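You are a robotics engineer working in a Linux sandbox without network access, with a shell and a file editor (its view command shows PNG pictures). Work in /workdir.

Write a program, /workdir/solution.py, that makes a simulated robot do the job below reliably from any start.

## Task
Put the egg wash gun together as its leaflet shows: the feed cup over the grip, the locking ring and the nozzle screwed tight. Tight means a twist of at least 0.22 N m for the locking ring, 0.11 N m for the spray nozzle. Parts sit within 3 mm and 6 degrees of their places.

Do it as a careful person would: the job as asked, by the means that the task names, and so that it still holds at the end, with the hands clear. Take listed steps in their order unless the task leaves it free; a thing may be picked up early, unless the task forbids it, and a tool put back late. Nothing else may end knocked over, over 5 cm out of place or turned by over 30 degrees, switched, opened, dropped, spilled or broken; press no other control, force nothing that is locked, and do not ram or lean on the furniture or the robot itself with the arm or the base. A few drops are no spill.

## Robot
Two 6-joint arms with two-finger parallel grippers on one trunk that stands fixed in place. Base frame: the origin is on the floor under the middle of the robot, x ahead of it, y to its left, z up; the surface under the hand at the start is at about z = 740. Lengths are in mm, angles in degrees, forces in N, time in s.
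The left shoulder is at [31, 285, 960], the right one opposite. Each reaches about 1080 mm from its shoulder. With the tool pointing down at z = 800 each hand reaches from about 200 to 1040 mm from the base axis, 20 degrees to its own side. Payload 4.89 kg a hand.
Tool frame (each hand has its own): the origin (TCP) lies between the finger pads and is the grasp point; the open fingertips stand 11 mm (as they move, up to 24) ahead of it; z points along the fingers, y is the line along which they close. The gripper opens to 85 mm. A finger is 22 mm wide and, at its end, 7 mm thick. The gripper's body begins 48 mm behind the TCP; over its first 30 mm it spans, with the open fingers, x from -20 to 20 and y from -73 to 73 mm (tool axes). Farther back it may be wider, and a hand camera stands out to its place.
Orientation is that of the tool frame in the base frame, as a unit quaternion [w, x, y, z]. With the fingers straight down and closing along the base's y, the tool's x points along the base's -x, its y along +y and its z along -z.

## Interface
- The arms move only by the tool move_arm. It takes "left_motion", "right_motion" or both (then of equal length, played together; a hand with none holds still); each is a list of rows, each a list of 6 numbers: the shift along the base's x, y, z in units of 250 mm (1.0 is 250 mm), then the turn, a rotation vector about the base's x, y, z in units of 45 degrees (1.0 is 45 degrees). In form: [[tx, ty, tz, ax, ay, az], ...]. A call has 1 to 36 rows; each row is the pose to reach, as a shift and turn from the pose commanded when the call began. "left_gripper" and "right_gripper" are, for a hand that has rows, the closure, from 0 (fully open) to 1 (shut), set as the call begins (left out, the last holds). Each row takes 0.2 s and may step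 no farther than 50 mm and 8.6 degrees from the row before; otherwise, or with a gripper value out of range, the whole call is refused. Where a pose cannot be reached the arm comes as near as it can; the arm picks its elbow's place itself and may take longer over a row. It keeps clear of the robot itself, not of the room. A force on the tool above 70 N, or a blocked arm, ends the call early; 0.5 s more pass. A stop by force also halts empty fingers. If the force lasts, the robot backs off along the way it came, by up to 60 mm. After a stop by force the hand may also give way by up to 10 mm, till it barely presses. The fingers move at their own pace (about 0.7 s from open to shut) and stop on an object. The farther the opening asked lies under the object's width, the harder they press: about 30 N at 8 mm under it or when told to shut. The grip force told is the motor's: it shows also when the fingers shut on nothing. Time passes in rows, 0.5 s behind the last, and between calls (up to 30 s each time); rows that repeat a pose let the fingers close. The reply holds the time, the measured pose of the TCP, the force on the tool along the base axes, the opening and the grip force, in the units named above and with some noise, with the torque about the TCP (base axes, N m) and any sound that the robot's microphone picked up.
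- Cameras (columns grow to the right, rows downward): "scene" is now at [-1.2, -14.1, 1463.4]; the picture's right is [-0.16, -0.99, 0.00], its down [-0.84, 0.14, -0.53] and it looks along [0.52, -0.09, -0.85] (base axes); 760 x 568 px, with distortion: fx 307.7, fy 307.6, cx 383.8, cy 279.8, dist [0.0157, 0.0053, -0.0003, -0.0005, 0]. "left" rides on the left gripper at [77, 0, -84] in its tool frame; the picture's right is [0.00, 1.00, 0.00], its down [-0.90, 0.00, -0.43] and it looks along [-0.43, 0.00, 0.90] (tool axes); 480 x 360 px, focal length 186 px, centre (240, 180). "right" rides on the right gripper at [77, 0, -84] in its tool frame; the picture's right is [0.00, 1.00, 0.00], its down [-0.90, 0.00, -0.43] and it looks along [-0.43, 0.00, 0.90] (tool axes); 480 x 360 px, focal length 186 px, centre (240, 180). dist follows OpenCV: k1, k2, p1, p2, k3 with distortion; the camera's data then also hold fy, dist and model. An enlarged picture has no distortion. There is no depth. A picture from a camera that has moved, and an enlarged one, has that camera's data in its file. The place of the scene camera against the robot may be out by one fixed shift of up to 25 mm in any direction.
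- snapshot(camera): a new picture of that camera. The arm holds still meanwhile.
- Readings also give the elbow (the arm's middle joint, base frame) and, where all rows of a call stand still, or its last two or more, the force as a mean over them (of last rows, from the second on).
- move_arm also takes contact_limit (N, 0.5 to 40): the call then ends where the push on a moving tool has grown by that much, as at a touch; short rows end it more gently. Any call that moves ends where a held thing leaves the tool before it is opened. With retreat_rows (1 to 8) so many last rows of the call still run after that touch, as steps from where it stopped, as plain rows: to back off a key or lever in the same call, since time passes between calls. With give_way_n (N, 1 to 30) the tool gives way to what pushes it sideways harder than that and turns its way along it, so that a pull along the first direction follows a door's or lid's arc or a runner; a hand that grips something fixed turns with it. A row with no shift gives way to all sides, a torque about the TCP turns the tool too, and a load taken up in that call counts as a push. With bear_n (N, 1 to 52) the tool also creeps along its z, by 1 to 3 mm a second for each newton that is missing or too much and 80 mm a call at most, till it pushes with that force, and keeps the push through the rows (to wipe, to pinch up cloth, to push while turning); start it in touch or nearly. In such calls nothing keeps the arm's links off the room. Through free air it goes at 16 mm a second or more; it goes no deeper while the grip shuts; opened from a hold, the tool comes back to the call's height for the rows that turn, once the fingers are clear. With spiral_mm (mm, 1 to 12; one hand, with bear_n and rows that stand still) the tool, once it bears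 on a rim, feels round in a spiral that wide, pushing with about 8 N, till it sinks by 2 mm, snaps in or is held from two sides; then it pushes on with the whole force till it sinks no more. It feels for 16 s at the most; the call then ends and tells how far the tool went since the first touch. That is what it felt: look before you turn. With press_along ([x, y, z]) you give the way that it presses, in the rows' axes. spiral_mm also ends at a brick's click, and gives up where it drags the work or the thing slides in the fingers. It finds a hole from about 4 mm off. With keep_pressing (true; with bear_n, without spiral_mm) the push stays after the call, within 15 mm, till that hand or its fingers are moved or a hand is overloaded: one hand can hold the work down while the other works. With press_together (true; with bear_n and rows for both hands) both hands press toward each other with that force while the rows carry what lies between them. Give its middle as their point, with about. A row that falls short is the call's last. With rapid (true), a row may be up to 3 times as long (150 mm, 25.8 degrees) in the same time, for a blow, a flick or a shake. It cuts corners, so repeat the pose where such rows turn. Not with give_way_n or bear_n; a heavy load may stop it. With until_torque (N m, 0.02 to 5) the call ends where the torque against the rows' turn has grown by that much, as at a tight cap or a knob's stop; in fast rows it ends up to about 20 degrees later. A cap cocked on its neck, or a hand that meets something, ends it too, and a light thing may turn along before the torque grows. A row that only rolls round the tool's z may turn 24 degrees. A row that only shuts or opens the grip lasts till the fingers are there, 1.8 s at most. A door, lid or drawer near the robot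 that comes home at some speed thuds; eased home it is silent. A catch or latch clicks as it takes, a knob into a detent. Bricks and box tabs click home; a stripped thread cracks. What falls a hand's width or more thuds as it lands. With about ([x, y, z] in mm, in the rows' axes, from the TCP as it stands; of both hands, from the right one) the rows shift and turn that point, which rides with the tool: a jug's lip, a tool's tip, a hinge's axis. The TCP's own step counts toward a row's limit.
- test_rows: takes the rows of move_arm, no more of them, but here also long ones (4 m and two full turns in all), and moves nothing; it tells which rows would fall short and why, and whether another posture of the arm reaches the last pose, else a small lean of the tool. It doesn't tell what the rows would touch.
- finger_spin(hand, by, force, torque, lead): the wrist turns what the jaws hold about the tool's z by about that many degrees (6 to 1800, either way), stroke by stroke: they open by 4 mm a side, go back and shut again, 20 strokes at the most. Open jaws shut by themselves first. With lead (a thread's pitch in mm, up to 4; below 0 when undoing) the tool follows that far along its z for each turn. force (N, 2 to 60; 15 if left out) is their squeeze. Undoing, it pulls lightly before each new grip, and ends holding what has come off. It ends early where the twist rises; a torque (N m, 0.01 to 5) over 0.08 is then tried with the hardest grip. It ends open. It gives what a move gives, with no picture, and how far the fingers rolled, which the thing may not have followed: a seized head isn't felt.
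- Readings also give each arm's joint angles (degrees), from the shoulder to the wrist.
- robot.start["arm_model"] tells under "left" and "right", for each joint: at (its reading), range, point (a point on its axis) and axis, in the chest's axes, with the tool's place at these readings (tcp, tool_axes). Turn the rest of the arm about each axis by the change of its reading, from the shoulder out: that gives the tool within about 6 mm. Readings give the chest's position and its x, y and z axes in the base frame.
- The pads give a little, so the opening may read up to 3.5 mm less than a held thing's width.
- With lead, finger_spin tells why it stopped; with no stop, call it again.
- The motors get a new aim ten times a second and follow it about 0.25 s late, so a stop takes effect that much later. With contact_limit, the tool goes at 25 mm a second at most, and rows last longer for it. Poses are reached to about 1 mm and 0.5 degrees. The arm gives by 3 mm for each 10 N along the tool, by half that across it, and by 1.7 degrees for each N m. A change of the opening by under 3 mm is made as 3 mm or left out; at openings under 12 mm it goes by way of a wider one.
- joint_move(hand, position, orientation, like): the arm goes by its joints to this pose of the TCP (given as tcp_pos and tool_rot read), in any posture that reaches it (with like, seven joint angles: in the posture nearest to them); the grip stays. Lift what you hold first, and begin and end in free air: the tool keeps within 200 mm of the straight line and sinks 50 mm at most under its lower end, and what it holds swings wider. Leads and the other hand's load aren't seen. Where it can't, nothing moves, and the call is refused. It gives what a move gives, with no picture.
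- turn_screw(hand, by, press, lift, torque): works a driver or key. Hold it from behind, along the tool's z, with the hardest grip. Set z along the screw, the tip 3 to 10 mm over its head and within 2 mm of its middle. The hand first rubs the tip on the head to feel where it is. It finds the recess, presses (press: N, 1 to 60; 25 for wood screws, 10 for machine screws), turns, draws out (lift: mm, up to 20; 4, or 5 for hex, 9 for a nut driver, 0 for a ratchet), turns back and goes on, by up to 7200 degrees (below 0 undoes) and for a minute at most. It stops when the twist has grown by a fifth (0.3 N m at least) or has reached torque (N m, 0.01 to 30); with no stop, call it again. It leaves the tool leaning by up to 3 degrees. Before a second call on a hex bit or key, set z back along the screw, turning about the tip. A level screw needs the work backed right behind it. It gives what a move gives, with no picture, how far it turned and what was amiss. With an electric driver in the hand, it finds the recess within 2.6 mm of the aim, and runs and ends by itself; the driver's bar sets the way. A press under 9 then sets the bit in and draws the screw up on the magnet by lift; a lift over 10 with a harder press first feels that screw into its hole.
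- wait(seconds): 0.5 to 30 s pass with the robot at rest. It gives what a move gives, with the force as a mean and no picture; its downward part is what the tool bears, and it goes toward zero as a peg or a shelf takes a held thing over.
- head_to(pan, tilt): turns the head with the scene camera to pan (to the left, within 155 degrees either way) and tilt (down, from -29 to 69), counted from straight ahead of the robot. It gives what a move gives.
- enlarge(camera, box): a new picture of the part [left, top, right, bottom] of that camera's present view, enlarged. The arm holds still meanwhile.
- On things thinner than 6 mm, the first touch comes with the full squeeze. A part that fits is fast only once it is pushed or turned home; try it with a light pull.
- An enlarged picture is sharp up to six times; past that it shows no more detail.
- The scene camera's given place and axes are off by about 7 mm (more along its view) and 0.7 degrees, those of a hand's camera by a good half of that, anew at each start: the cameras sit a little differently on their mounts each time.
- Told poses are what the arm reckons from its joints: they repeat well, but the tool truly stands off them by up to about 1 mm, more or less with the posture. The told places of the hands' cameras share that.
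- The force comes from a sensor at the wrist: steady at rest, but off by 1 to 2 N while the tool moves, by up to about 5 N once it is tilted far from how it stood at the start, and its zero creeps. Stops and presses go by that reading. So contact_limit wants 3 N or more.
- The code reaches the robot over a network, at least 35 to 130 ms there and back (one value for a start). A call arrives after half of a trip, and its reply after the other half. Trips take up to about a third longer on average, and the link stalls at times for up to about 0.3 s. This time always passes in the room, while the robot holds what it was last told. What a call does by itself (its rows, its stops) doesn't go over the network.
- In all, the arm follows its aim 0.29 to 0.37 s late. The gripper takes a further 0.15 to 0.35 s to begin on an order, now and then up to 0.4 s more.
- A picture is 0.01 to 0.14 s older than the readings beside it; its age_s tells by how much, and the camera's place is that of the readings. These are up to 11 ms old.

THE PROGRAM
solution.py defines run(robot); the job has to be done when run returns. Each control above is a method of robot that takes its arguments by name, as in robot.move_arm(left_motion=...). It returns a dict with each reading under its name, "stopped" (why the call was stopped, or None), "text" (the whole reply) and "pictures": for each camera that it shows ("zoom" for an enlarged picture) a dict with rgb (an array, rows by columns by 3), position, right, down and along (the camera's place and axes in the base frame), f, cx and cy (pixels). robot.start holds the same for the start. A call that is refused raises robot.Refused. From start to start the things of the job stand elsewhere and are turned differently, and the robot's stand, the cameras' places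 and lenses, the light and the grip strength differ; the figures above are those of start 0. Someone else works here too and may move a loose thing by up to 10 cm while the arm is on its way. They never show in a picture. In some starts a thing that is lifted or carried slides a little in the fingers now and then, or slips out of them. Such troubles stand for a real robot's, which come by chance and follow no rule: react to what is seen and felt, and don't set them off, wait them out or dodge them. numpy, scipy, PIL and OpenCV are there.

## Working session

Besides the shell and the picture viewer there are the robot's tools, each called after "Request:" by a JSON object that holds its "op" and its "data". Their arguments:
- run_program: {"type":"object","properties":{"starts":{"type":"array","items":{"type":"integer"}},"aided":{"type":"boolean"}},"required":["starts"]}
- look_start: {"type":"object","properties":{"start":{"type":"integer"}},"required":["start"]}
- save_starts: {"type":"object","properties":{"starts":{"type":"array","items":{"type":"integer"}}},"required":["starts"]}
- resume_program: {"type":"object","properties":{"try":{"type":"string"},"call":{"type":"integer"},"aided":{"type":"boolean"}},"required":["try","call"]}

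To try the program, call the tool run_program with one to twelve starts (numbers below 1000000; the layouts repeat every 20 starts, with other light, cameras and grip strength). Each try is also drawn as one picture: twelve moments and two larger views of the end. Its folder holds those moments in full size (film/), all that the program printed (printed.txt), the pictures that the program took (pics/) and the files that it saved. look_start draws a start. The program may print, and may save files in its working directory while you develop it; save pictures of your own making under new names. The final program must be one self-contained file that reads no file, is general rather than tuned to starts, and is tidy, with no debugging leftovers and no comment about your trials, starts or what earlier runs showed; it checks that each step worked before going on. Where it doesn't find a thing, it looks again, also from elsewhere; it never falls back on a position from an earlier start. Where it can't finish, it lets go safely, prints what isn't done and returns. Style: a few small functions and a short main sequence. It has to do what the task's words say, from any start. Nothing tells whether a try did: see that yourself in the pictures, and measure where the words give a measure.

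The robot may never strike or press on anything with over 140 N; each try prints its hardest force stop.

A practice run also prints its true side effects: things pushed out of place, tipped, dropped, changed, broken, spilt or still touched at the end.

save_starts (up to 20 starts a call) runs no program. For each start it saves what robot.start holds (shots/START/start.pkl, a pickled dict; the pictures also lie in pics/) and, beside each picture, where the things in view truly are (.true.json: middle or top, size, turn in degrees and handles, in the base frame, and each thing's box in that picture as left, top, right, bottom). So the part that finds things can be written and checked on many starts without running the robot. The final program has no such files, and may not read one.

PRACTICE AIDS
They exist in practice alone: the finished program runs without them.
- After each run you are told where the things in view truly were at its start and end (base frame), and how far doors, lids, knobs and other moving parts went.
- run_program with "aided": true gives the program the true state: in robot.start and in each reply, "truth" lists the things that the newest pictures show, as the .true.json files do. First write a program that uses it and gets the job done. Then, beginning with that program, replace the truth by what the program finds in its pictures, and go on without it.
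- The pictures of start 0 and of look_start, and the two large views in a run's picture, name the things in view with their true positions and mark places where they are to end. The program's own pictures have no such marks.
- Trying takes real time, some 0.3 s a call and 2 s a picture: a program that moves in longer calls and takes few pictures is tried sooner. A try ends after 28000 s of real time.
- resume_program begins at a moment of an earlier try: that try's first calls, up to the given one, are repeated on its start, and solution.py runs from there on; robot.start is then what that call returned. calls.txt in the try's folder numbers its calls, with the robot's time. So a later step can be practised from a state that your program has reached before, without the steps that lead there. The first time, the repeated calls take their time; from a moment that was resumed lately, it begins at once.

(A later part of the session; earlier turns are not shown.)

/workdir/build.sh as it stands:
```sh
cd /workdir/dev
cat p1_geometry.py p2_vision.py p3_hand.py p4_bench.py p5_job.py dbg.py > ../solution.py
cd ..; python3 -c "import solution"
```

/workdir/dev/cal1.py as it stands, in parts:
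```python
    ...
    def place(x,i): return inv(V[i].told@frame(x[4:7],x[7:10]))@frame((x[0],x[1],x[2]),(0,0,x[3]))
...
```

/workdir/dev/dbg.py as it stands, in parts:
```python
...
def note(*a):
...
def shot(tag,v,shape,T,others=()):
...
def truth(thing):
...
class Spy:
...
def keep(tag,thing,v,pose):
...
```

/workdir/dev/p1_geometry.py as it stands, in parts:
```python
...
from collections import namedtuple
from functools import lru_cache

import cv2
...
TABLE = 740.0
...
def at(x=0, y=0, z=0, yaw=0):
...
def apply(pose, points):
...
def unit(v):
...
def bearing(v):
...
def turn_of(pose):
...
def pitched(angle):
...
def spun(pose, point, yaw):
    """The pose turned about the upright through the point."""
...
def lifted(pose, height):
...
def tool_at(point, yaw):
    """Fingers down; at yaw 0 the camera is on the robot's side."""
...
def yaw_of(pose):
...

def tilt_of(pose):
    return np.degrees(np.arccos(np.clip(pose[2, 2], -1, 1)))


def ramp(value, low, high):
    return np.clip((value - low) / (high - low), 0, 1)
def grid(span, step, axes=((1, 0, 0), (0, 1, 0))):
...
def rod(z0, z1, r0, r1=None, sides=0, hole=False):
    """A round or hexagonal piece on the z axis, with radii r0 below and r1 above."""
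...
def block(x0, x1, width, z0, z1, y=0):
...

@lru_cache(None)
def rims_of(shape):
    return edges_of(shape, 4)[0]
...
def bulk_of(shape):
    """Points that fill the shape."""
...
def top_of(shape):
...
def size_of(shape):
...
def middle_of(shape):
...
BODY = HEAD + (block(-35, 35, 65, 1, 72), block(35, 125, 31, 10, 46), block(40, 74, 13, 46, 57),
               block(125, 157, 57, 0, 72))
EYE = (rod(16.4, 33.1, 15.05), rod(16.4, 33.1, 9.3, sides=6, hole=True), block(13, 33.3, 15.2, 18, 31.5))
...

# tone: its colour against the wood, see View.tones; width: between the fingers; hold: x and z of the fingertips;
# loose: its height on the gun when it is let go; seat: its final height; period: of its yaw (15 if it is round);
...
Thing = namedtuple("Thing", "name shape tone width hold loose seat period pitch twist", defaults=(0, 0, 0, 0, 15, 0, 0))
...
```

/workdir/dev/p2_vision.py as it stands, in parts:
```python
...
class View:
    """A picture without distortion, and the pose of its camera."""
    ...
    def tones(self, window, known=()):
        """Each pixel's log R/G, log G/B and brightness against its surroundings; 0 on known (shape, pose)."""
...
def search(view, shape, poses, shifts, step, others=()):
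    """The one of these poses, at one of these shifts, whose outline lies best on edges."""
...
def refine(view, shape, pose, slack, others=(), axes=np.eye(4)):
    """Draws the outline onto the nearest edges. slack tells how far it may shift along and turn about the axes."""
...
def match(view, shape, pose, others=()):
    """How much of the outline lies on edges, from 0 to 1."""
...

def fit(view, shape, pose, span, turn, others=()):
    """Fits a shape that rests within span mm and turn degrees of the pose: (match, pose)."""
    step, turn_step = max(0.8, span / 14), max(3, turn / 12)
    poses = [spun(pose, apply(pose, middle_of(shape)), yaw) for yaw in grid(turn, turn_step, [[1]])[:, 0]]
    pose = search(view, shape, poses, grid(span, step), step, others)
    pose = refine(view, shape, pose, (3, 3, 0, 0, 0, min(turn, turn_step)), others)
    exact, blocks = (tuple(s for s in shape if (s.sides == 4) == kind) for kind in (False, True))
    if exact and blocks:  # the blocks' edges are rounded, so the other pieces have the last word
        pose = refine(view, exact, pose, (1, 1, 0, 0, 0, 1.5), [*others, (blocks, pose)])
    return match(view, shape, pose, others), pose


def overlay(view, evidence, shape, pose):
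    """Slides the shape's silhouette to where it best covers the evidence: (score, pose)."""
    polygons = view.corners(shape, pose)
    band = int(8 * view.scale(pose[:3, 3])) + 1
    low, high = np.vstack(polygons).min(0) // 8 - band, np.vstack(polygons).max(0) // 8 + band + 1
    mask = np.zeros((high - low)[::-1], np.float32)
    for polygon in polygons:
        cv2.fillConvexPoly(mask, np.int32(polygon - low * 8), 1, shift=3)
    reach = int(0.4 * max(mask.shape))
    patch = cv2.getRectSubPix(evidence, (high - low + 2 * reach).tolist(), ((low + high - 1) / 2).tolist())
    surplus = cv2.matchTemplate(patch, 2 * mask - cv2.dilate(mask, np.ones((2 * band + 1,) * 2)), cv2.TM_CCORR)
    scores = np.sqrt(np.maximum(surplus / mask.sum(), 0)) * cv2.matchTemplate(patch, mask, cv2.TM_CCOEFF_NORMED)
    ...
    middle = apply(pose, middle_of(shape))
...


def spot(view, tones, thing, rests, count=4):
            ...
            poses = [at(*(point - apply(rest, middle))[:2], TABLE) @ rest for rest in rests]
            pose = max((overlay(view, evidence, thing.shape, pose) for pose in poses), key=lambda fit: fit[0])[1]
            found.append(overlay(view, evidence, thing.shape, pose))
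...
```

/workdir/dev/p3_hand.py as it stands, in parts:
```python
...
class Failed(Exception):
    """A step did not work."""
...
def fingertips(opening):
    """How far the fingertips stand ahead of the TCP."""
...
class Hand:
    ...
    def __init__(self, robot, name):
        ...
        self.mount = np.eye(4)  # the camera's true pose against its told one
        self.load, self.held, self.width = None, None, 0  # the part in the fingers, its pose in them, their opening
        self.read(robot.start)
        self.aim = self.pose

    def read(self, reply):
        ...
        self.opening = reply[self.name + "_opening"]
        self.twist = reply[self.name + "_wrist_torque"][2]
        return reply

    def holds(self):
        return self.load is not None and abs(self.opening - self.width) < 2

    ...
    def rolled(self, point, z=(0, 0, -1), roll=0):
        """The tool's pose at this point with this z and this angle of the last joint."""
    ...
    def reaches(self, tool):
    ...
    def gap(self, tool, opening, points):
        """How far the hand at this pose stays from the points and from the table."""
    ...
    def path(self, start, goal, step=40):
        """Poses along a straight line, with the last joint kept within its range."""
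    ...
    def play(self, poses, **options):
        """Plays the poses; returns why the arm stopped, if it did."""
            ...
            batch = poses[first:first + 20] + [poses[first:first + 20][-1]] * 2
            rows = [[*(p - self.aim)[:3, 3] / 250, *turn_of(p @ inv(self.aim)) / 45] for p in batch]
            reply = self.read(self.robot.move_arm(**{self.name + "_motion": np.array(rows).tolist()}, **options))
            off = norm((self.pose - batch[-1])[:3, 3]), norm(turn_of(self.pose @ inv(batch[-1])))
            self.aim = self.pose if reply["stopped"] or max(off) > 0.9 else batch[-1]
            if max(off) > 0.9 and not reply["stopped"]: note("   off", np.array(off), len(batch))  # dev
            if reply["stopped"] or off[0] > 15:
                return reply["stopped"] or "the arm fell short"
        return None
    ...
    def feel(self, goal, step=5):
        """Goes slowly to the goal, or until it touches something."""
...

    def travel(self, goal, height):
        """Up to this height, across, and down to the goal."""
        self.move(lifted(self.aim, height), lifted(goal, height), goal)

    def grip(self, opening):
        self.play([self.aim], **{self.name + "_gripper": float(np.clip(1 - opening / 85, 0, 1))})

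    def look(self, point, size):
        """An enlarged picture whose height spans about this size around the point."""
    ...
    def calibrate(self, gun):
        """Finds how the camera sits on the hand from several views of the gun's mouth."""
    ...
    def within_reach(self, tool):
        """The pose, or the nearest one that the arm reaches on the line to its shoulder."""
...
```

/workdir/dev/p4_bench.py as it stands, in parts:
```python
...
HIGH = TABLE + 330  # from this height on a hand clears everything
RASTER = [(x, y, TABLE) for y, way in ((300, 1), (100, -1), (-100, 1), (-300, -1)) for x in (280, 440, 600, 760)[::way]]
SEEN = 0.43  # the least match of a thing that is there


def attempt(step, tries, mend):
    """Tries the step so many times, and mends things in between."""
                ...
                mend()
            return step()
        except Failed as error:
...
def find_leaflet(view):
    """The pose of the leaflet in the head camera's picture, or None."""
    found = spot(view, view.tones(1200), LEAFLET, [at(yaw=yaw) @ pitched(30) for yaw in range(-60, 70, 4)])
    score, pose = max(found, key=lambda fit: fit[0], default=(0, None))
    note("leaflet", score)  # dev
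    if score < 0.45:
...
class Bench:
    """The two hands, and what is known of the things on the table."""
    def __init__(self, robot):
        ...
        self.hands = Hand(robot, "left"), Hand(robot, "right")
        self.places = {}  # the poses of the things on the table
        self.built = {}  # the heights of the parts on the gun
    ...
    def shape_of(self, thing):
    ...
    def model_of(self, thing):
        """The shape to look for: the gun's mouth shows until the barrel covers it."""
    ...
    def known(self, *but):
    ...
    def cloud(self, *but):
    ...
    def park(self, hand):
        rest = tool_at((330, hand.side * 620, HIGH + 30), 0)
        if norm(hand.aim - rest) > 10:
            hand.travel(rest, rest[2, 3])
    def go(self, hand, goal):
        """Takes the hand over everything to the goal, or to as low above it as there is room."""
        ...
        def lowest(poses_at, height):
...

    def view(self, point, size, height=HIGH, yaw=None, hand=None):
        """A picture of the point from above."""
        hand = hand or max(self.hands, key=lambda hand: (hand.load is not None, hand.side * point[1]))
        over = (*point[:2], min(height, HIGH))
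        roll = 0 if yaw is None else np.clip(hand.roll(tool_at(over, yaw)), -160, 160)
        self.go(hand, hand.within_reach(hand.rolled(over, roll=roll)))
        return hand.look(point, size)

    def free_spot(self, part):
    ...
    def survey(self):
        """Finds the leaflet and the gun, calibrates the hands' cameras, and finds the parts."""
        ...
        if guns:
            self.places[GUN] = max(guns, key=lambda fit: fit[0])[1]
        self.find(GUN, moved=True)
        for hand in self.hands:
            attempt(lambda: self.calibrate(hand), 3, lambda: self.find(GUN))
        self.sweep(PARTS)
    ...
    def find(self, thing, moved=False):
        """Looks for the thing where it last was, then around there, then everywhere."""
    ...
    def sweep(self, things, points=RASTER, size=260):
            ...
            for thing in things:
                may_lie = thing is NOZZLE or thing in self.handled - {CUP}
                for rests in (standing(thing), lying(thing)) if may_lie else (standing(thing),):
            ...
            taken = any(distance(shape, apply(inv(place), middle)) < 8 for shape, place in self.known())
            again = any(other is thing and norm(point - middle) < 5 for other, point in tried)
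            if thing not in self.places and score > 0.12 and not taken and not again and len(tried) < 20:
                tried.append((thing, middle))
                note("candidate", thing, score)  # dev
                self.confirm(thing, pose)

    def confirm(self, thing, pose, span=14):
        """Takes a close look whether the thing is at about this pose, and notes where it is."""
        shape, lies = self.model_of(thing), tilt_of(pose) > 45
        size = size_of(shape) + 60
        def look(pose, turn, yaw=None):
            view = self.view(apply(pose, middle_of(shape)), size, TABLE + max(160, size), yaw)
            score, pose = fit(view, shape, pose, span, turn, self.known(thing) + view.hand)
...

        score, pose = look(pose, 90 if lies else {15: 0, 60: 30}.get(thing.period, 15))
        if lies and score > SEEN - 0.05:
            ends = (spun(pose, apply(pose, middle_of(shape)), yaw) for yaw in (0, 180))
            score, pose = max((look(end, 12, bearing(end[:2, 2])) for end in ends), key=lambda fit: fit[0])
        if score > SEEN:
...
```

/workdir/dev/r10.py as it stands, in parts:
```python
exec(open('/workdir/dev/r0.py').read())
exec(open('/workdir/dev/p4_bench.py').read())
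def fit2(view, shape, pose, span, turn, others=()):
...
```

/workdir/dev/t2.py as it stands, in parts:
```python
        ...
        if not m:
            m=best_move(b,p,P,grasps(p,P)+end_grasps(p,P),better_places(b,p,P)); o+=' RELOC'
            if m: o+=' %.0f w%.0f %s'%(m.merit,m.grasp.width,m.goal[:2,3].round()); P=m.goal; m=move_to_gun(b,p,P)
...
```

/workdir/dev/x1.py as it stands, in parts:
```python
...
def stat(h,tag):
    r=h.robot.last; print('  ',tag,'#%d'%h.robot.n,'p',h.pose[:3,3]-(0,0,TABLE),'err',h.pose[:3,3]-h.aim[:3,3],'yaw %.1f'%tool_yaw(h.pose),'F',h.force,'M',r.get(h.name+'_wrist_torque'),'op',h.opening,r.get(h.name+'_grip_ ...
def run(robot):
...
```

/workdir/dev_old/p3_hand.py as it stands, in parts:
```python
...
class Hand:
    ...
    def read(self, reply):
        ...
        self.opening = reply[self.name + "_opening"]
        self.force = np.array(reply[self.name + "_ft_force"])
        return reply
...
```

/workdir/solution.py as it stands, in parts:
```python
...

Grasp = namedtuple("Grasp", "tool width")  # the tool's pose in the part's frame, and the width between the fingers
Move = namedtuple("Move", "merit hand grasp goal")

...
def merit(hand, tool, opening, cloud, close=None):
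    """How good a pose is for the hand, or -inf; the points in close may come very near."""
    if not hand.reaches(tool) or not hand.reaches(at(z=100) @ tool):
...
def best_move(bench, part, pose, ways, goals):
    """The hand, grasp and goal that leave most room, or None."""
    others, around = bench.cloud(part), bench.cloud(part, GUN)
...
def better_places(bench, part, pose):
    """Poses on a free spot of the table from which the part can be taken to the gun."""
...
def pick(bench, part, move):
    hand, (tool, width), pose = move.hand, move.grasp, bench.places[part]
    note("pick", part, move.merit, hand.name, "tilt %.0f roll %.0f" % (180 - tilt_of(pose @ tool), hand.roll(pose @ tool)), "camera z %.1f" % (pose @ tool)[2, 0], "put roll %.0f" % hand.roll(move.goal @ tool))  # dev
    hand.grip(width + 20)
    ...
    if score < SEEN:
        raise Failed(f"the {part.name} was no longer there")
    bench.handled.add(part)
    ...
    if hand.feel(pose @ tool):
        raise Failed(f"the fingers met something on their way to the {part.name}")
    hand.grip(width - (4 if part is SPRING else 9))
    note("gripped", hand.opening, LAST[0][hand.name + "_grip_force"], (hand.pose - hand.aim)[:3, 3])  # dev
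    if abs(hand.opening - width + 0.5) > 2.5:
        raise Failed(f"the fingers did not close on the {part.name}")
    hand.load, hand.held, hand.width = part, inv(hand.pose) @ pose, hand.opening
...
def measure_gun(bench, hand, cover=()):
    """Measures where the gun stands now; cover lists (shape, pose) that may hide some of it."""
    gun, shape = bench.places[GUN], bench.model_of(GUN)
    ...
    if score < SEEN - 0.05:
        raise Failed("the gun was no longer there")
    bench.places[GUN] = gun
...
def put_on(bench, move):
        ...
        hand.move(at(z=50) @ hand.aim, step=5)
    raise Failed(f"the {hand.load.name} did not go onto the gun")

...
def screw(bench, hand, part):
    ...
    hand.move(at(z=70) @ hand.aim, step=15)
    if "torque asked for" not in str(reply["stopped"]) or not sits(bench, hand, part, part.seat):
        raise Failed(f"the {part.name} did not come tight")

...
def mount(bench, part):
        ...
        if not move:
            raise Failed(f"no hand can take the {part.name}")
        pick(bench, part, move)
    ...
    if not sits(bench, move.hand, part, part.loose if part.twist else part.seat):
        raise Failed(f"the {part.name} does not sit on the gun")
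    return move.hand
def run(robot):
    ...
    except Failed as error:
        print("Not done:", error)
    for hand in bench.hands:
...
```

View /workdir/m.png

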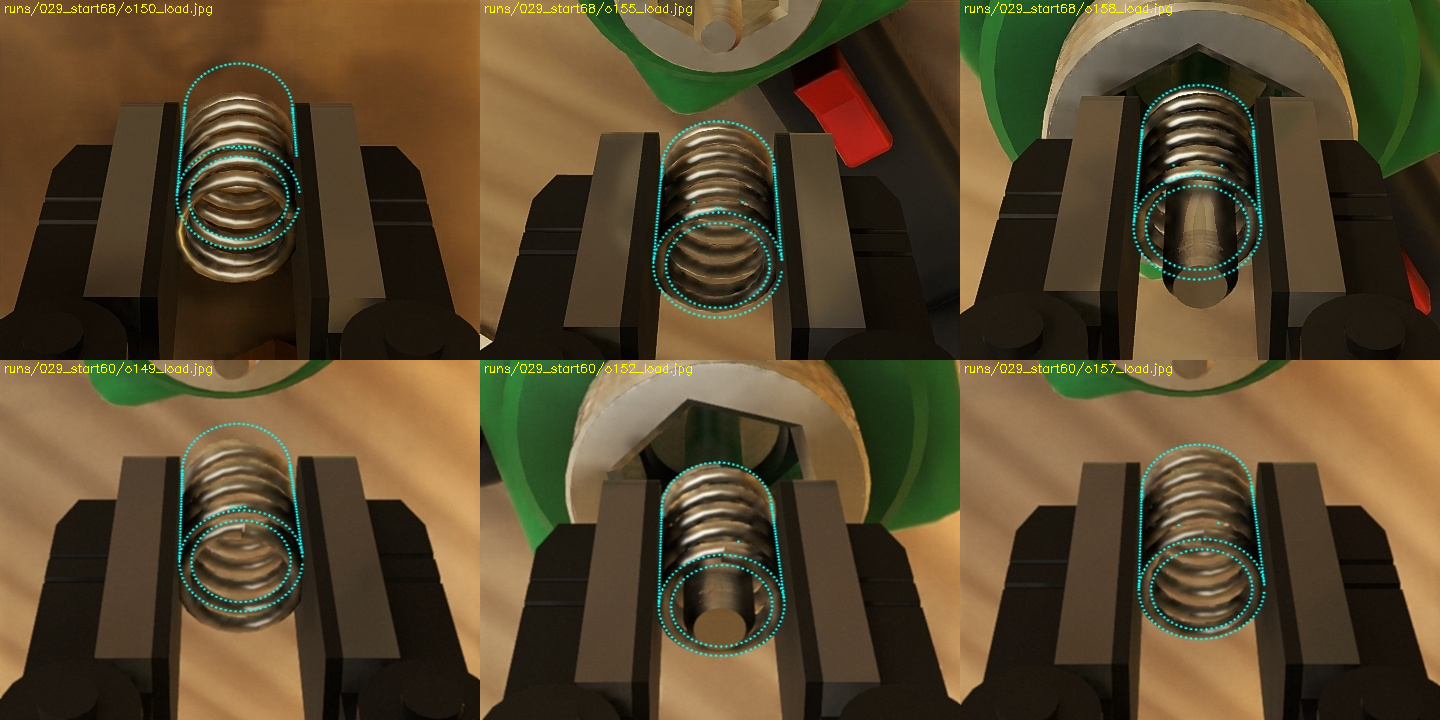

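```bash
cd /workdir/dev; python3 - <<'EOF'
def sub(f,pairs):
    s=open(f).read()
    for a,b in pairs:
        assert a in s,(f,a)
        s=s.replace(a,b)
    open(f,'w').write(s)

s=open('p1_geometry.py').read()
a=s.index('# tone: its colour'); b=s.index('@lru_cache(None)\ndef standing')
s=s[:a]+'''Thing = namedtuple("Thing", [
    "name", "shape",
    "tone",  # its colour against the wood, see View.tones
    "period",  # of its yaw; 15 if it is round
    "hold",  # when it stands: x and z of the fingertips, and its width between them
    "waist",  # when it lies: z of the fingers' middle, and its width between them
    "loose", "seat",  # its height on the gun when it is let go, and in the end
    "pitch", "twist",  # of its thread, in mm and N m
], defaults=(15,) + (None,) * 6)

GUN = Thing("gun", BODY, (-0.7, 0.25, -0.15), period=360)
LEAFLET = Thing("leaflet", (block(0, 7, 420, 0, 306),), (-0.17, -0.22, 0.15), period=360)
PISTON = Thing("piston", (rod(0, 4.4, 10), rod(4.4, 50.4, 4), rod(50.4, 52.5, 4, 2.85)),
               STEEL, hold=(0, 32, 8), waist=(42, 8), loose=66.2, seat=66.2)
SPRING = Thing("spring", (rod(0, 20, 7.2), rod(0, 20, 5.8, hole=True)),
               STEEL, hold=(0, 7, 14.4), waist=(19, 14.4), loose=86, seat=70.6)
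BARREL = Thing("pump barrel", (rod(0, 15.5, 11, sides=6), rod(15.5, 19.8, 17), rod(19.8, 38.7, 12),
                               rod(38.7, 57.8, 9.05, sides=6), rod(57.8, 59.3, 9.05, 7.75, sides=6),
                               rod(59.3, 71.2, 7.75), rod(71.2, 72.2, 7.75, 6.8), rod(68.3, 72.2, 5.3, hole=True)),
               (0.3, 0.7, -0.2), period=60, hold=(0, 41.5, 18), waist=(34, 24), loose=76.5, seat=76.5)
RING = Thing("locking ring", (rod(0, 20.4, 24.9), rod(20.4, 21.6, 24.9, 23.85),
                              rod(18, 21.6, 12.6, hole=True), rod(0, 18, 20.3, hole=True)),
             (-0.14, -0.24, -0.28), hold=(0, 6, 49.8), loose=85.7, seat=79.5, pitch=2, twist=0.22)
CUP = Thing("feed cup", EYE + (block(33.3, 42, 49, 0.5, 49.5), block(42, 102, 46, 2, 48)),
            (-0.55, -0.7, -0.1), period=360, hold=(66, 14, 49), loose=99, seat=99.5)
VALVE = Thing("swirl valve", (rod(0, 4.3, 3.9), rod(4.3, 14.6, 6.4), rod(14.6, 16.8, 6.4, 4.6)),
              (0.8, -0.05, -0.16), hold=(0, 6.5, 12.8), waist=(17, 12.8), loose=144.3, seat=144.3)
NOZZLE = Thing("spray nozzle", (rod(0, 23.4, 13.8), rod(23.4, 35.8, 13.8, 2.9),
                                rod(0, 1.5, 9.8, 8, hole=True), rod(1.5, 24, 8, hole=True)),
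               STEEL, hold=(0, 12, 27.8), waist=(14, 27.8), loose=143, seat=138.5, pitch=1.5, twist=0.11)
PARTS = (PISTON, SPRING, BARREL, RING, CUP, VALVE, NOZZLE)


def lies(pose):
    return abs(pose[2, 2]) < 0.7


'''+s[b:]
s=s.replace('''def tilt_of(pose):
    return np.degrees(np.arccos(np.clip(pose[2, 2], -1, 1)))


''','')
open('p1_geometry.py','w').write(s)
open('dbg.py','a').write('''def tilt_of(pose): return np.degrees(np.arccos(np.clip(pose[2, 2], -1, 1)))
''')

s=open('p2_vision.py').read()
a=s.index('def fit('); b=s.index('def overlay(')
s=s[:a]+'''def best_of(fits):
    return max(fits, key=lambda fit: fit[0], default=(0, None))


def fit(view, shape, pose, span, turn, others=()):
    """Fits a shape that rests within span mm and turn degrees of the pose: (match, pose)."""
    step, turn_step = max(0.8, span / 14), max(3, turn / 12)
    turned = [spun(pose, apply(pose, middle_of(shape)), yaw) for yaw in grid(turn, turn_step, [[1]])[:, 0]]
    poses = [refine(view, shape, start, (3, 3, 0, 0, 0, min(turn, turn_step)), others)
             for start in (pose, search(view, shape, turned, grid(span, step), step, others))]
    exact, blocks = (tuple(s for s in shape if (s.sides == 4) == kind) for kind in (False, True))
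    if exact and blocks:  # the blocks' edges are rounded, so the other pieces have the last word
        poses = [refine(view, exact, pose, (1, 1, 0, 0, 0, 1.5), [*others, (blocks, pose)]) for pose in poses]
    return best_of((match(view, shape, pose, others), pose) for pose in poses)


'''+s[b:]
s=s.replace("pose = max((overlay(view, evidence, thing.shape, pose) for pose in poses), key=lambda fit: fit[0])[1]","pose = best_of(overlay(view, evidence, thing.shape, pose) for pose in poses)[1]")
open('p2_vision.py','w').write(s)

sub('p3_hand.py',[
('''        self.load, self.held, self.width = None, None, 0  # the part in the fingers, its pose in them, their opening
        self.read(robot.start)
        self.aim = self.pose
''','''        self.load, self.held = None, None  # the part in the fingers, and its pose in the tool frame
        self.asked = 85  # the opening that was asked for
        self.mishaps = 0
        self.read(robot.start)
'''),
('''        self.twist = reply[self.name + "_wrist_torque"][2]
''',''),
("return self.load is not None and abs(self.opening - self.width) < 2","return self.opening > self.asked + 2"),
('''            rows = [[*(p - self.aim)[:3, 3] / 250, *turn_of(p @ inv(self.aim)) / 45] for p in batch]
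''','''            rows = [[*(p - self.pose)[:3, 3] / 250, *turn_of(p @ inv(self.pose)) / 45] for p in batch]
'''),
('''            off = norm((self.pose - batch[-1])[:3, 3]), norm(turn_of(self.pose @ inv(batch[-1])))
            self.aim = self.pose if reply["stopped"] or max(off) > 0.9 else batch[-1]
            if max(off) > 0.9 and not reply["stopped"]: note("   off", np.array(off), len(batch))  # dev
            if reply["stopped"] or off[0] > 15:
''','''            if norm((self.pose - batch[-1])[:3, 3]) > 3 and not reply["stopped"]: note("   off", self.name, self.pose, batch[-1], "roll", self.roll(batch[-1]), len(batch))  # dev
            if reply["stopped"] or norm((self.pose - batch[-1])[:3, 3]) > 15:
'''),
('''    def travel(self, goal, height):
        """Up to this height, across, and down to the goal."""
        self.move(lifted(self.aim, height), lifted(goal, height), goal)
''','''    def rise(self, height, step=15):
        self.move(at(z=height) @ self.pose, step=step)

    def travel(self, goal, height):
        """Up to this height, across, and down to the goal."""
        self.move(lifted(self.aim, height), lifted(goal, height), goal)
'''),
('''        self.play([self.aim], **{self.name + "_gripper": float(np.clip(1 - opening / 85, 0, 1))})''',
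'''        self.asked = float(np.clip(opening, 0, 85))
        self.play([self.aim], **{self.name + "_gripper": 1 - self.asked / 85})'''),
("self.aim","self.pose"),
])

s=open('p4_bench.py').read()
s=s.replace("hand.aim","hand.pose")
open('p4_bench.py','w').write(s)
sub('p4_bench.py',[
("SEEN = 0.43  # the least match of a thing that is there\n","SEEN = 0.43  # the least match of a thing that is searched for\nTHERE = 0.3  # the least match of a thing whose place is known\n"),
('''    found = spot(view, view.tones(1200), LEAFLET, [at(yaw=yaw) @ pitched(30) for yaw in range(-60, 70, 4)])
    score, pose = max(found, key=lambda fit: fit[0], default=(0, None))
''','''    rests = [at(yaw=yaw) @ pitched(30) for yaw in range(-60, 70, 4)]
    score, pose = best_of(spot(view, view.tones(1200), LEAFLET, rests))
'''),
('''        least = max(TABLE + top_of(self.shape_of(GUN)) + 45, goal[2, 3], hand.pose[2, 3])
        hand.travel(goal, lowest(lambda z: hand.path(lifted(hand.pose, z), lifted(goal, z)), least))
''','''        above = lifted(goal, TABLE + top_of(self.shape_of(GUN)) + 35)
        least = max(above[2, 3], hand.pose[2, 3])
        hand.travel(above, lowest(lambda z: hand.path(lifted(hand.pose, z), lifted(goal, z)), least))
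        if above[2, 3] > goal[2, 3] and hand.feel(goal):
            raise Failed("the hand met something on its way down")
'''),
('''    def view(self, point, size, height=HIGH, yaw=None, hand=None):
        """A picture of the point from above."""''','''    def view(self, point, size, height=HIGH, yaw=None, hand=None):
        """A picture of the point from above; with a yaw, one that looks aslant in that direction."""'''),
('''        roll = 0 if yaw is None else np.clip(hand.roll(tool_at(over, yaw)), -160, 160)
        self.go(hand, hand.within_reach(hand.rolled(over, roll=roll)))
''','''        roll, back = (0, 0) if yaw is None else (np.clip(hand.roll(tool_at(over, yaw)), -160, 160), 70)
        self.go(hand, hand.within_reach(hand.rolled(over, roll=roll) @ at(back)))
'''),
("self.places[GUN] = max(guns, key=lambda fit: fit[0])[1]","self.places[GUN] = best_of(guns)[1]"),
("may_lie = thing is NOZZLE or thing in self.handled - {CUP}","may_lie = thing is NOZZLE or thing.waist and thing in self.handled"),
('''            again = any(other is thing and norm(point - middle) < 5 for other, point in tried)
''','''            again = any(kind == (thing, lies(pose)) and norm(point - middle) < 5 for kind, point in tried)
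'''),
('''                tried.append((thing, middle))
                note("candidate", thing, score)  # dev
                self.confirm(thing, pose)
''','''                tried.append(((thing, lies(pose)), middle))
                note("candidate", thing, score)  # dev
                with suppress(Failed):
                    self.confirm(thing, pose)
'''),
("shape, lies = self.model_of(thing), tilt_of(pose) > 45","shape = self.model_of(thing)"),
("TABLE + max(160, size), yaw)","TABLE + max(150, size), yaw)"),
('''90 if lies else {15: 0, 60: 30}.get(thing.period, 15))
        if lies and score > SEEN - 0.05:''','''90 if lies(pose) else {15: 0, 60: 30}.get(thing.period, 15))
        if lies(pose) and score > THERE:'''),
("score, pose = max((look(end, 12, bearing(end[:2, 2])) for end in ends), key=lambda fit: fit[0])","score, pose = best_of(look(end, 12, bearing(end[:2, 2])) for end in ends)"),
])
sub('p1_geometry.py',[("from functools import lru_cache\n","from contextlib import suppress\nfrom functools import lru_cache\n")])
EOF
cat > p5_job.py <<'EOF'


# ---------------------------------------------------------------- planning

Grasp = namedtuple("Grasp", "tool width")  # the tool's pose in the part's frame, and the width between the fingers
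Move = namedtuple("Move", "merit hand grasp goal")


def grasps(part, pose):
    """The ways to hold a part that stands or lies at this pose so that it can be set upright."""
    if not lies(pose):
        x, z, width = part.hold
        yaws = {CUP: [0], BARREL: range(30, 360, 60)}.get(part, range(0, 360, 15))
        return [Grasp(tool_at((x, 0, z + fingertips(width)), yaw), width) for yaw in yaws]
    z, width = part.waist
    room = apply(pose, (0, 0, z))[2] - TABLE - 2
    depths = {lean: min(8, (room - 11 * np.cos(np.radians(lean))) / np.sin(np.radians(lean))) for lean in (50, 60, 75, 90)}
    return [Grasp(at(z=z) @ pitched(180 - lean) @ at(z=depth - fingertips(width), yaw=yaw), width)
            for lean, depth in depths.items() if depth > min(5, depths[90] - 0.1) for yaw in (0, 180)]


def end_grasps(part, pose):
    """The ways to hold a lying nozzle by its two ends."""
    length = top_of(part.shape)
    return [Grasp(at(z=length / 2, yaw=lean) @ pitched(90) @ at(z=8 - fingertips(length), yaw=yaw), length)
            for lean in (0, 20, -20) for yaw in (90, -90) if part is NOZZLE and lies(pose)]


def merit(hand, tool, opening, cloud, close=None):
    """How good a pose is for the hand, or -inf; the points in close may come very near."""
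    if not hand.reaches(tool) or not hand.reaches(at(z=100) @ tool):
        return -np.inf
    room = min(25, hand.gap(tool, opening, cloud), np.inf if close is None else 4 + 4 * hand.gap(tool, opening, close))
    ease = hand.side * tool[1, 3] / 100 - abs(hand.roll(tool)) / 30 - 2 * hand.mishaps
    return room + ease if room > 3 else -np.inf


def best_move(bench, part, pose, ways, goals):
    """The hand, grasp and goal that leave most room, or None."""
    others, around = bench.cloud(part), bench.cloud(part, GUN)
    gun = apply(bench.places[GUN], bulk_of(bench.shape_of(GUN)))
    moves = []
    for hand in bench.hands:
        picks = [(merit(hand, pose @ way.tool, way.width + 20, others), way) for way in ways]
        for first, way in sorted(picks, key=lambda pick: -pick[0])[:6]:
            moves += [Move(first + merit(hand, goal @ way.tool, way.width + 14, around, gun), hand, way, goal)
                      for goal in goals if first > -np.inf]
    return max((move for move in moves if move.merit > -np.inf), key=lambda move: move.merit, default=None)


def move_to_gun(bench, part, pose):
    if part is BARREL and lies(pose):
        return None  # its flats can be told only when it stands
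    goals = [bench.places[GUN] @ at(z=part.loose, yaw=yaw) for yaw in range(0, 360, part.period)]
    return best_move(bench, part, pose, grasps(part, pose), goals)


def move_aside(bench, part, pose):
    """A move to a free spot of the table, from where the part can be taken to the gun."""
    rest = (lying if lies(pose) and part is not BARREL else standing)(part)[0]
    middle, spot = apply(rest, middle_of(part.shape)), bench.free_spot(part)
    goals = [at(*spot, TABLE, yaw) @ at(*-middle[:2]) @ rest for yaw in range(0, 360, 30)]
    ways = grasps(part, pose) + end_grasps(part, pose)
    return best_move(bench, part, pose, ways, [goal for goal in goals if move_to_gun(bench, part, goal)])


# ---------------------------------------------------------------- handling

def pick(bench, part, move):
    if not move:
        raise Failed(f"no hand can take the {part.name}")
    hand, (tool, width), pose = move.hand, move.grasp, bench.places[part]
    note("pick", part, move.merit, hand.name, "tilt %.0f roll %.0f" % (180 - tilt_of(pose @ tool), hand.roll(pose @ tool)), "camera z %.1f" % (pose @ tool)[2, 0], "put roll %.0f" % hand.roll(move.goal @ tool))  # dev
    bench.busy = hand
    hand.grip(width + 20)
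    bench.go(hand, at(z=75) @ pose @ tool)
    view = hand.look(apply(pose, middle_of(part.shape)), size_of(part.shape) + 25)
    score, pose = fit(view, part.shape, pose, 6, 3 * (part.period > 15 or lies(pose)), bench.known(part) + view.hand)
    note("hover", part, score, pose, truth(part)); shot("hover", view, part.shape, pose); keep("hover", part, view, pose)  # dev
    if score < (THERE if lies(pose) else SEEN):
        raise Failed(f"the {part.name} was no longer there")
    bench.handled.add(part)
    bench.places[part] = pose
    hand.move(at(z=75) @ pose @ tool)
    if hand.feel(pose @ tool):
        raise Failed(f"the fingers met something on their way to the {part.name}")
    hand.grip(width - (4 if part is SPRING else 9))
    note("gripped", hand.opening, LAST[0][hand.name + "_grip_force"], (hand.pose - pose @ tool)[:3, 3])  # dev
    hand.load, hand.held = part, inv(hand.pose) @ pose
    hand.held[1, 3] = inv(tool)[1, 3]
    try:
        if abs(hand.opening - width + 0.5) > 2.2:
            raise Failed(f"the fingers did not close on the {part.name}")
        hand.rise(12, step=4)
        if check_load(hand) > 4:
            raise Failed(f"the {part.name} did not come up with the fingers")
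    except Failed:
        hand.feel(pose @ tool, 2)
        release(hand)
        raise
    del bench.places[part]
    hand.rise(50)


def check_load(hand):
    """Makes sure that the part is in the fingers, follows it if it has slid, and returns by how much."""
    part, shape = hand.load, hand.load.shape
    view = hand.look(apply(hand.pose @ hand.held, middle_of(shape)), size_of(shape) + 30)
    hidden, expected = view.hand[:1], view.tool @ hand.held
    starts = expected, search(view, shape, [expected], grid(13, 1, view.tool[:3, (0, 2)].T), 1, hidden)
    poses = [refine(view, shape, start, (2, 1, 2, 0, 3, 0), hidden, view.tool) for start in starts]
    score, pose = best_of((match(view, shape, pose, hidden) - doubt, pose) for pose, doubt in zip(poses, (0, 0.1)))
    slide = apply(pose, middle_of(shape)) - apply(expected, middle_of(shape))
    across = norm(np.cross(slide, unit(pose[:3, 3] - view.eye)))  # the depth is the least sure
    note("load", part, score, hand.opening, slide, "x%.1f t%.1f" % (across, turn_of(inv(view.tool) @ pose @ inv(hand.held))[1]), "exp", expected, truth(part)); shot("load", view, shape, pose, hidden); keep("load", part, view, expected)  # dev
    if not hand.holds() or score < THERE:
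        raise Failed(f"the {part.name} slipped out of the fingers")
    if across < 1.5 and norm(slide) < 4.5 and norm(turn_of(pose @ inv(expected))) < 2.5:
        return 0
    note("adopted")  # dev
    hand.held = inv(view.tool) @ pose
    return norm(slide)


def release(hand):
    hand.grip(hand.opening + 15)
    hand.load = None
    hand.rise(70)


def set_down(bench, hand, pose):
    part, tool = hand.load, pose @ inv(hand.held)
    bench.go(hand, at(z=80) @ tool)
    hand.feel(at(z=-2) @ tool, 3)
    bench.places[part] = pose
    release(hand)


def measure_gun(bench, hand, cover=()):
    """Measures where the gun stands now; cover lists (shape, pose) that may hide some of it."""
    gun, shape = bench.places[GUN], bench.model_of(GUN)
    view = hand.look(apply(gun, (10, 0, top_of(shape) - 25)), 120)
    score, gun = fit(view, shape, gun, 8, 9, [*cover, *view.hand])
    note("gun", score, gun, truth(GUN)); shot("gun", view, shape, gun, [*cover, *view.hand]); keep("gun", GUN, view, gun)  # dev
    if score < SEEN - 0.05:
        raise Failed("the gun was no longer there")
    bench.places[GUN] = gun
    return view


def insert(bench, hand, yaw):
    """Lowers the hand's load onto the gun at this yaw, and tells whether it has come to rest in its place."""
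    part, top = hand.load, top_of(bench.shape_of(GUN))

    def tool(height):
        return bench.places[GUN] @ at(z=height, yaw=yaw) @ inv(hand.held)

    def excess():
        return (hand.pose @ hand.held)[2, 3] - TABLE - part.loose

    above = tool(top + 35)
    bench.go(hand, hand.rolled(above[:3, 3], roll=hand.roll(above)) @ at(-25, 40))
    measure_gun(bench, hand)
    bench.go(hand, tool(top + 35))
    check_load(hand)
    hand.move(tool(top + 35), tool(top + 14))
    hand.move(tool(top + 6))
    for _ in range(3):
        stopped = hand.feel(at(z=-6 - excess()) @ hand.pose)
        note("down", str(stopped)[:60], excess(), truth(part))  # dev
        if not stopped or excess() < 2:
            break
        hand.play([hand.pose], bear_n=8, spiral_mm=3, press_along=[0, 0, -1])
        note("spiral", excess(), LAST[0][hand.name + "_ft_force"], hand.pose @ hand.held, truth(part))  # dev
        if excess() < 2:
            break
    check_load(hand)
    return bool(stopped) and excess() < 2.5


def put_on(bench, move):
    hand, yaw = move.hand, yaw_of(inv(bench.places[GUN]) @ move.goal)
    for offset in (0, 3, -3):
        if insert(bench, hand, yaw + offset):
            return release(hand)
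        hand.rise(50, step=5)
    raise Failed(f"the {hand.load.name} did not go onto the gun")


def sits(bench, part, height):
    """Whether the part is on the gun at this height. If it sits too high, its place is noted."""
    hand = bench.busy
    for roll in (0, 90, -90):
        over = hand.rolled(apply(bench.places[GUN], (0, 0, height + top_of(part.shape) + 70)), roll=roll)
        bench.go(hand, over @ at(-25))
        view = measure_gun(bench, hand, [(part.shape, bench.places[GUN] @ at(z=height))])
        gun = bench.places[GUN]
        hidden = view.hand + ([(BODY, gun)] if part in (PISTON, SPRING, BARREL) else [])
        pose = search(view, part.shape, [gun @ at(z=height + 8)], grid(16, 0.5, [(0, 0, 1)]), 0.8, hidden)
        pose = refine(view, part.shape, pose, (0.3, 0.3, 2, 0, 0, 2 * (part.period > 15)), hidden)
        seen, excess = match(view, part.shape, pose, hidden) > SEEN, pose[2, 3] - TABLE - height
        note("sits", part, match(view, part.shape, pose, hidden), excess, pose, truth(part)); shot("sits", view, part.shape, pose, hidden); keep("sits", part, view, pose)  # dev
        if seen and abs(excess) < (6 if part is SPRING else 2.5):
            bench.places.pop(part, None)
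            return True
        if seen and excess > 0:
            bench.places[part] = pose
    return False


def screw(bench, part):
    hand, (_, z, width) = bench.busy, part.hold
    point = apply(bench.places[GUN], (0, 0, part.loose + z + fingertips(width)))
    hand.grip(width + 14)
    bench.go(hand, at(z=60) @ hand.rolled(point))
    if hand.feel(hand.rolled(point)):
        raise Failed(f"the fingers met something on their way to the {part.name}")
    for _ in range(3):
        stopped = hand.read(bench.robot.finger_spin(
            hand=hand.name, by=1200, force=25, torque=1.6 * part.twist, lead=part.pitch))["stopped"]
        note("spin", hand.pose, hand.opening, hand.roll(hand.pose))  # dev
        if stopped:
            break
    hand.rise(70)
    if "torque asked for" not in str(stopped) or not sits(bench, part, part.seat):
        raise Failed(f"the {part.name} did not come tight")


def recover(bench):
    """After a step that went wrong: lifts the hand, looks for the gun again, and puts down what is still held."""
    hand = bench.busy
    hand.mishaps += 1
    hand.load = hand.load if hand.holds() else None
    hand.rise(60, step=8)
    bench.find(GUN)
    if hand.load:
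        rest = (lying if lies(hand.held) else standing)(hand.load)[0]
        set_down(bench, hand, at(*bench.free_spot(hand.load), TABLE) @ rest)


def mount(bench, part, again):
    """Takes the part from the table and puts it on the gun."""
    height = part.loose if part.twist else part.seat
    if again and part not in bench.places and sits(bench, part, height):
        return
    if again or part not in bench.places:
        bench.find(part)
    move = move_to_gun(bench, part, bench.places[part])
    if not move:
        move = move_aside(bench, part, bench.places[part])
        pick(bench, part, move)
        set_down(bench, move.hand, move.goal)
        bench.find(part)
        move = move_to_gun(bench, part, bench.places[part])
    pick(bench, part, move)
    put_on(bench, move)
    if not sits(bench, part, height):
        raise Failed(f"the {part.name} does not sit on the gun")


def run(robot):
    robot = Spy(robot)  # dev
    bench = Bench(robot)
    try:
        bench.survey()
        for part in PARTS:
            attempt(lambda again: mount(bench, part, again), 6, lambda: recover(bench))
            if part.twist:
                attempt(lambda again: screw(bench, part), 3, lambda: recover(bench))
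            bench.built[part] = part.seat
    except Failed as error:
        print("Not done:", error)
    for hand in bench.hands:
        bench.park(hand)
    for t in (GUN,) + PARTS: note("end", t, truth(t))  # dev
EOF
python3 - <<'EOF'
s=open('/workdir/dev/p4_bench.py').read()
s=s.replace("return step()","return step(count > 1)").replace("attempt(lambda: self.calibrate(hand), 3,","attempt(lambda again: self.calibrate(hand), 3,")
s=s.replace('''        self.places = {}''','''        self.busy = self.hands[0]  # the hand that last took a part
        self.places = {}''')
open('/workdir/dev/p4_bench.py','w').write(s)
s=open('/workdir/dev/t2.py').read()
s=s.replace("best_move(b,p,P,grasps(p,P)+end_grasps(p,P),better_places(b,p,P))","move_aside(b,p,P)")
open('/workdir/dev/t2.py','w').write(s)
EOF
cd ..; sh build.sh; cd dev; python3 t2.py
```

```text
0 pis 51l|spr 38r|bar 46r|rin 51r|cup 47r|val 52l|noz 28l tilt75 cam-1.0 r-3 4s
1 pis 49l|spr 34l|bar 48l|rin 50l|cup 52r|val 51l|noz 50l tilt50 cam-0.8 r3 4s
2 pis 43r|spr 37r|bar 51l|rin 50r|cup 47r|val 52r|noz 48l tilt60 cam0.9 r-31 3s
3 pis 49r|spr 36r|bar 51r|rin 52r|cup 29r|val 51r|noz 53r tilt50 cam-0.8 r-4 3s
4 pis 41l|spr 22r|bar 50l|rin 52l|cup 49r|val 50l|noz 49l tilt60 cam-0.9 r-54 3s
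5 pis 45l|spr 36r|bar 50l|rin 51l|cup 49r|val 42l|noz 51l tilt75 cam-1.0 r1 3s
6 pis 51r|spr 36r|bar 51l|rin 50l|cup 47r|val 51l|noz 50r tilt75 cam1.0 r-18 3s
7 pis 50l|spr 36l|bar 50r|rin 50l|cup 47r|val 51r|noz 48r tilt50 cam-0.8 r25 3s
8 pis 49l|spr 34r|bar 50l|rin 52l|cup 49r|val 52r|noz RELOC 50 w36 [434. 114.] 49r tilt60 cam0.9 r14 7s
9 pis 51l|spr 34l|bar 51l|rin 50r|cup 48r|val 46l|noz RELOC 43 w36 [376. 130.] 49l tilt90 cam1.0 r-0 7s
10 pis 50l|spr 30l|bar 50l|rin 51l|cup 25r|val 52l|noz RELOC 48 w36 [300.  59.] 49l tilt50 cam-0.8 r-2 8s
11 pis 52l|spr 35l|bar 54l|rin 54l|cup 44r|val 51l|noz RELOC 45 w36 [420. -72.] 50l tilt90 cam1.0 r-0 7s
12 pis 49r|spr 36l|bar 49r|rin 50l|cup 49r|val 51r|noz 51l tilt75 cam-1.0 r-13 3s
13 pis 49r|spr 39l|bar 51l|rin 52l|cup 45r|val 50l|noz 49r tilt60 cam-0.9 r40 4s
14 pis 52l|spr 38l|bar 51l|rin 51l|cup 46r|val 52r|noz RELOC 37 w28 [453. 213.] 52l tilt50 cam-0.8 r5 9s
15 pis 46l|spr 24l|bar 51l|rin 50l|cup 44r|val 51l|noz 38l tilt50 cam0.8 r34 4s
16 pis 50l|spr 36r|bar 52l|rin 52l|cup 45r|val 50l|noz 47l tilt90 cam1.0 r-0 4s
17 pis 54l|spr 31l|bar 54l|rin 42l|cup 45l|val 52l|noz 54l tilt75 cam-1.0 r-17 3s
18 pis 51l|spr 37l|bar 50l|rin 50l|cup 46r|val 52l|noz 51l tilt50 cam-0.8 r1 5s
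19 pis 46l|spr 28l|bar 50l|rin 52l|cup 43l|val 54l|noz 54l tilt90 cam1.0 r-0 4s
```

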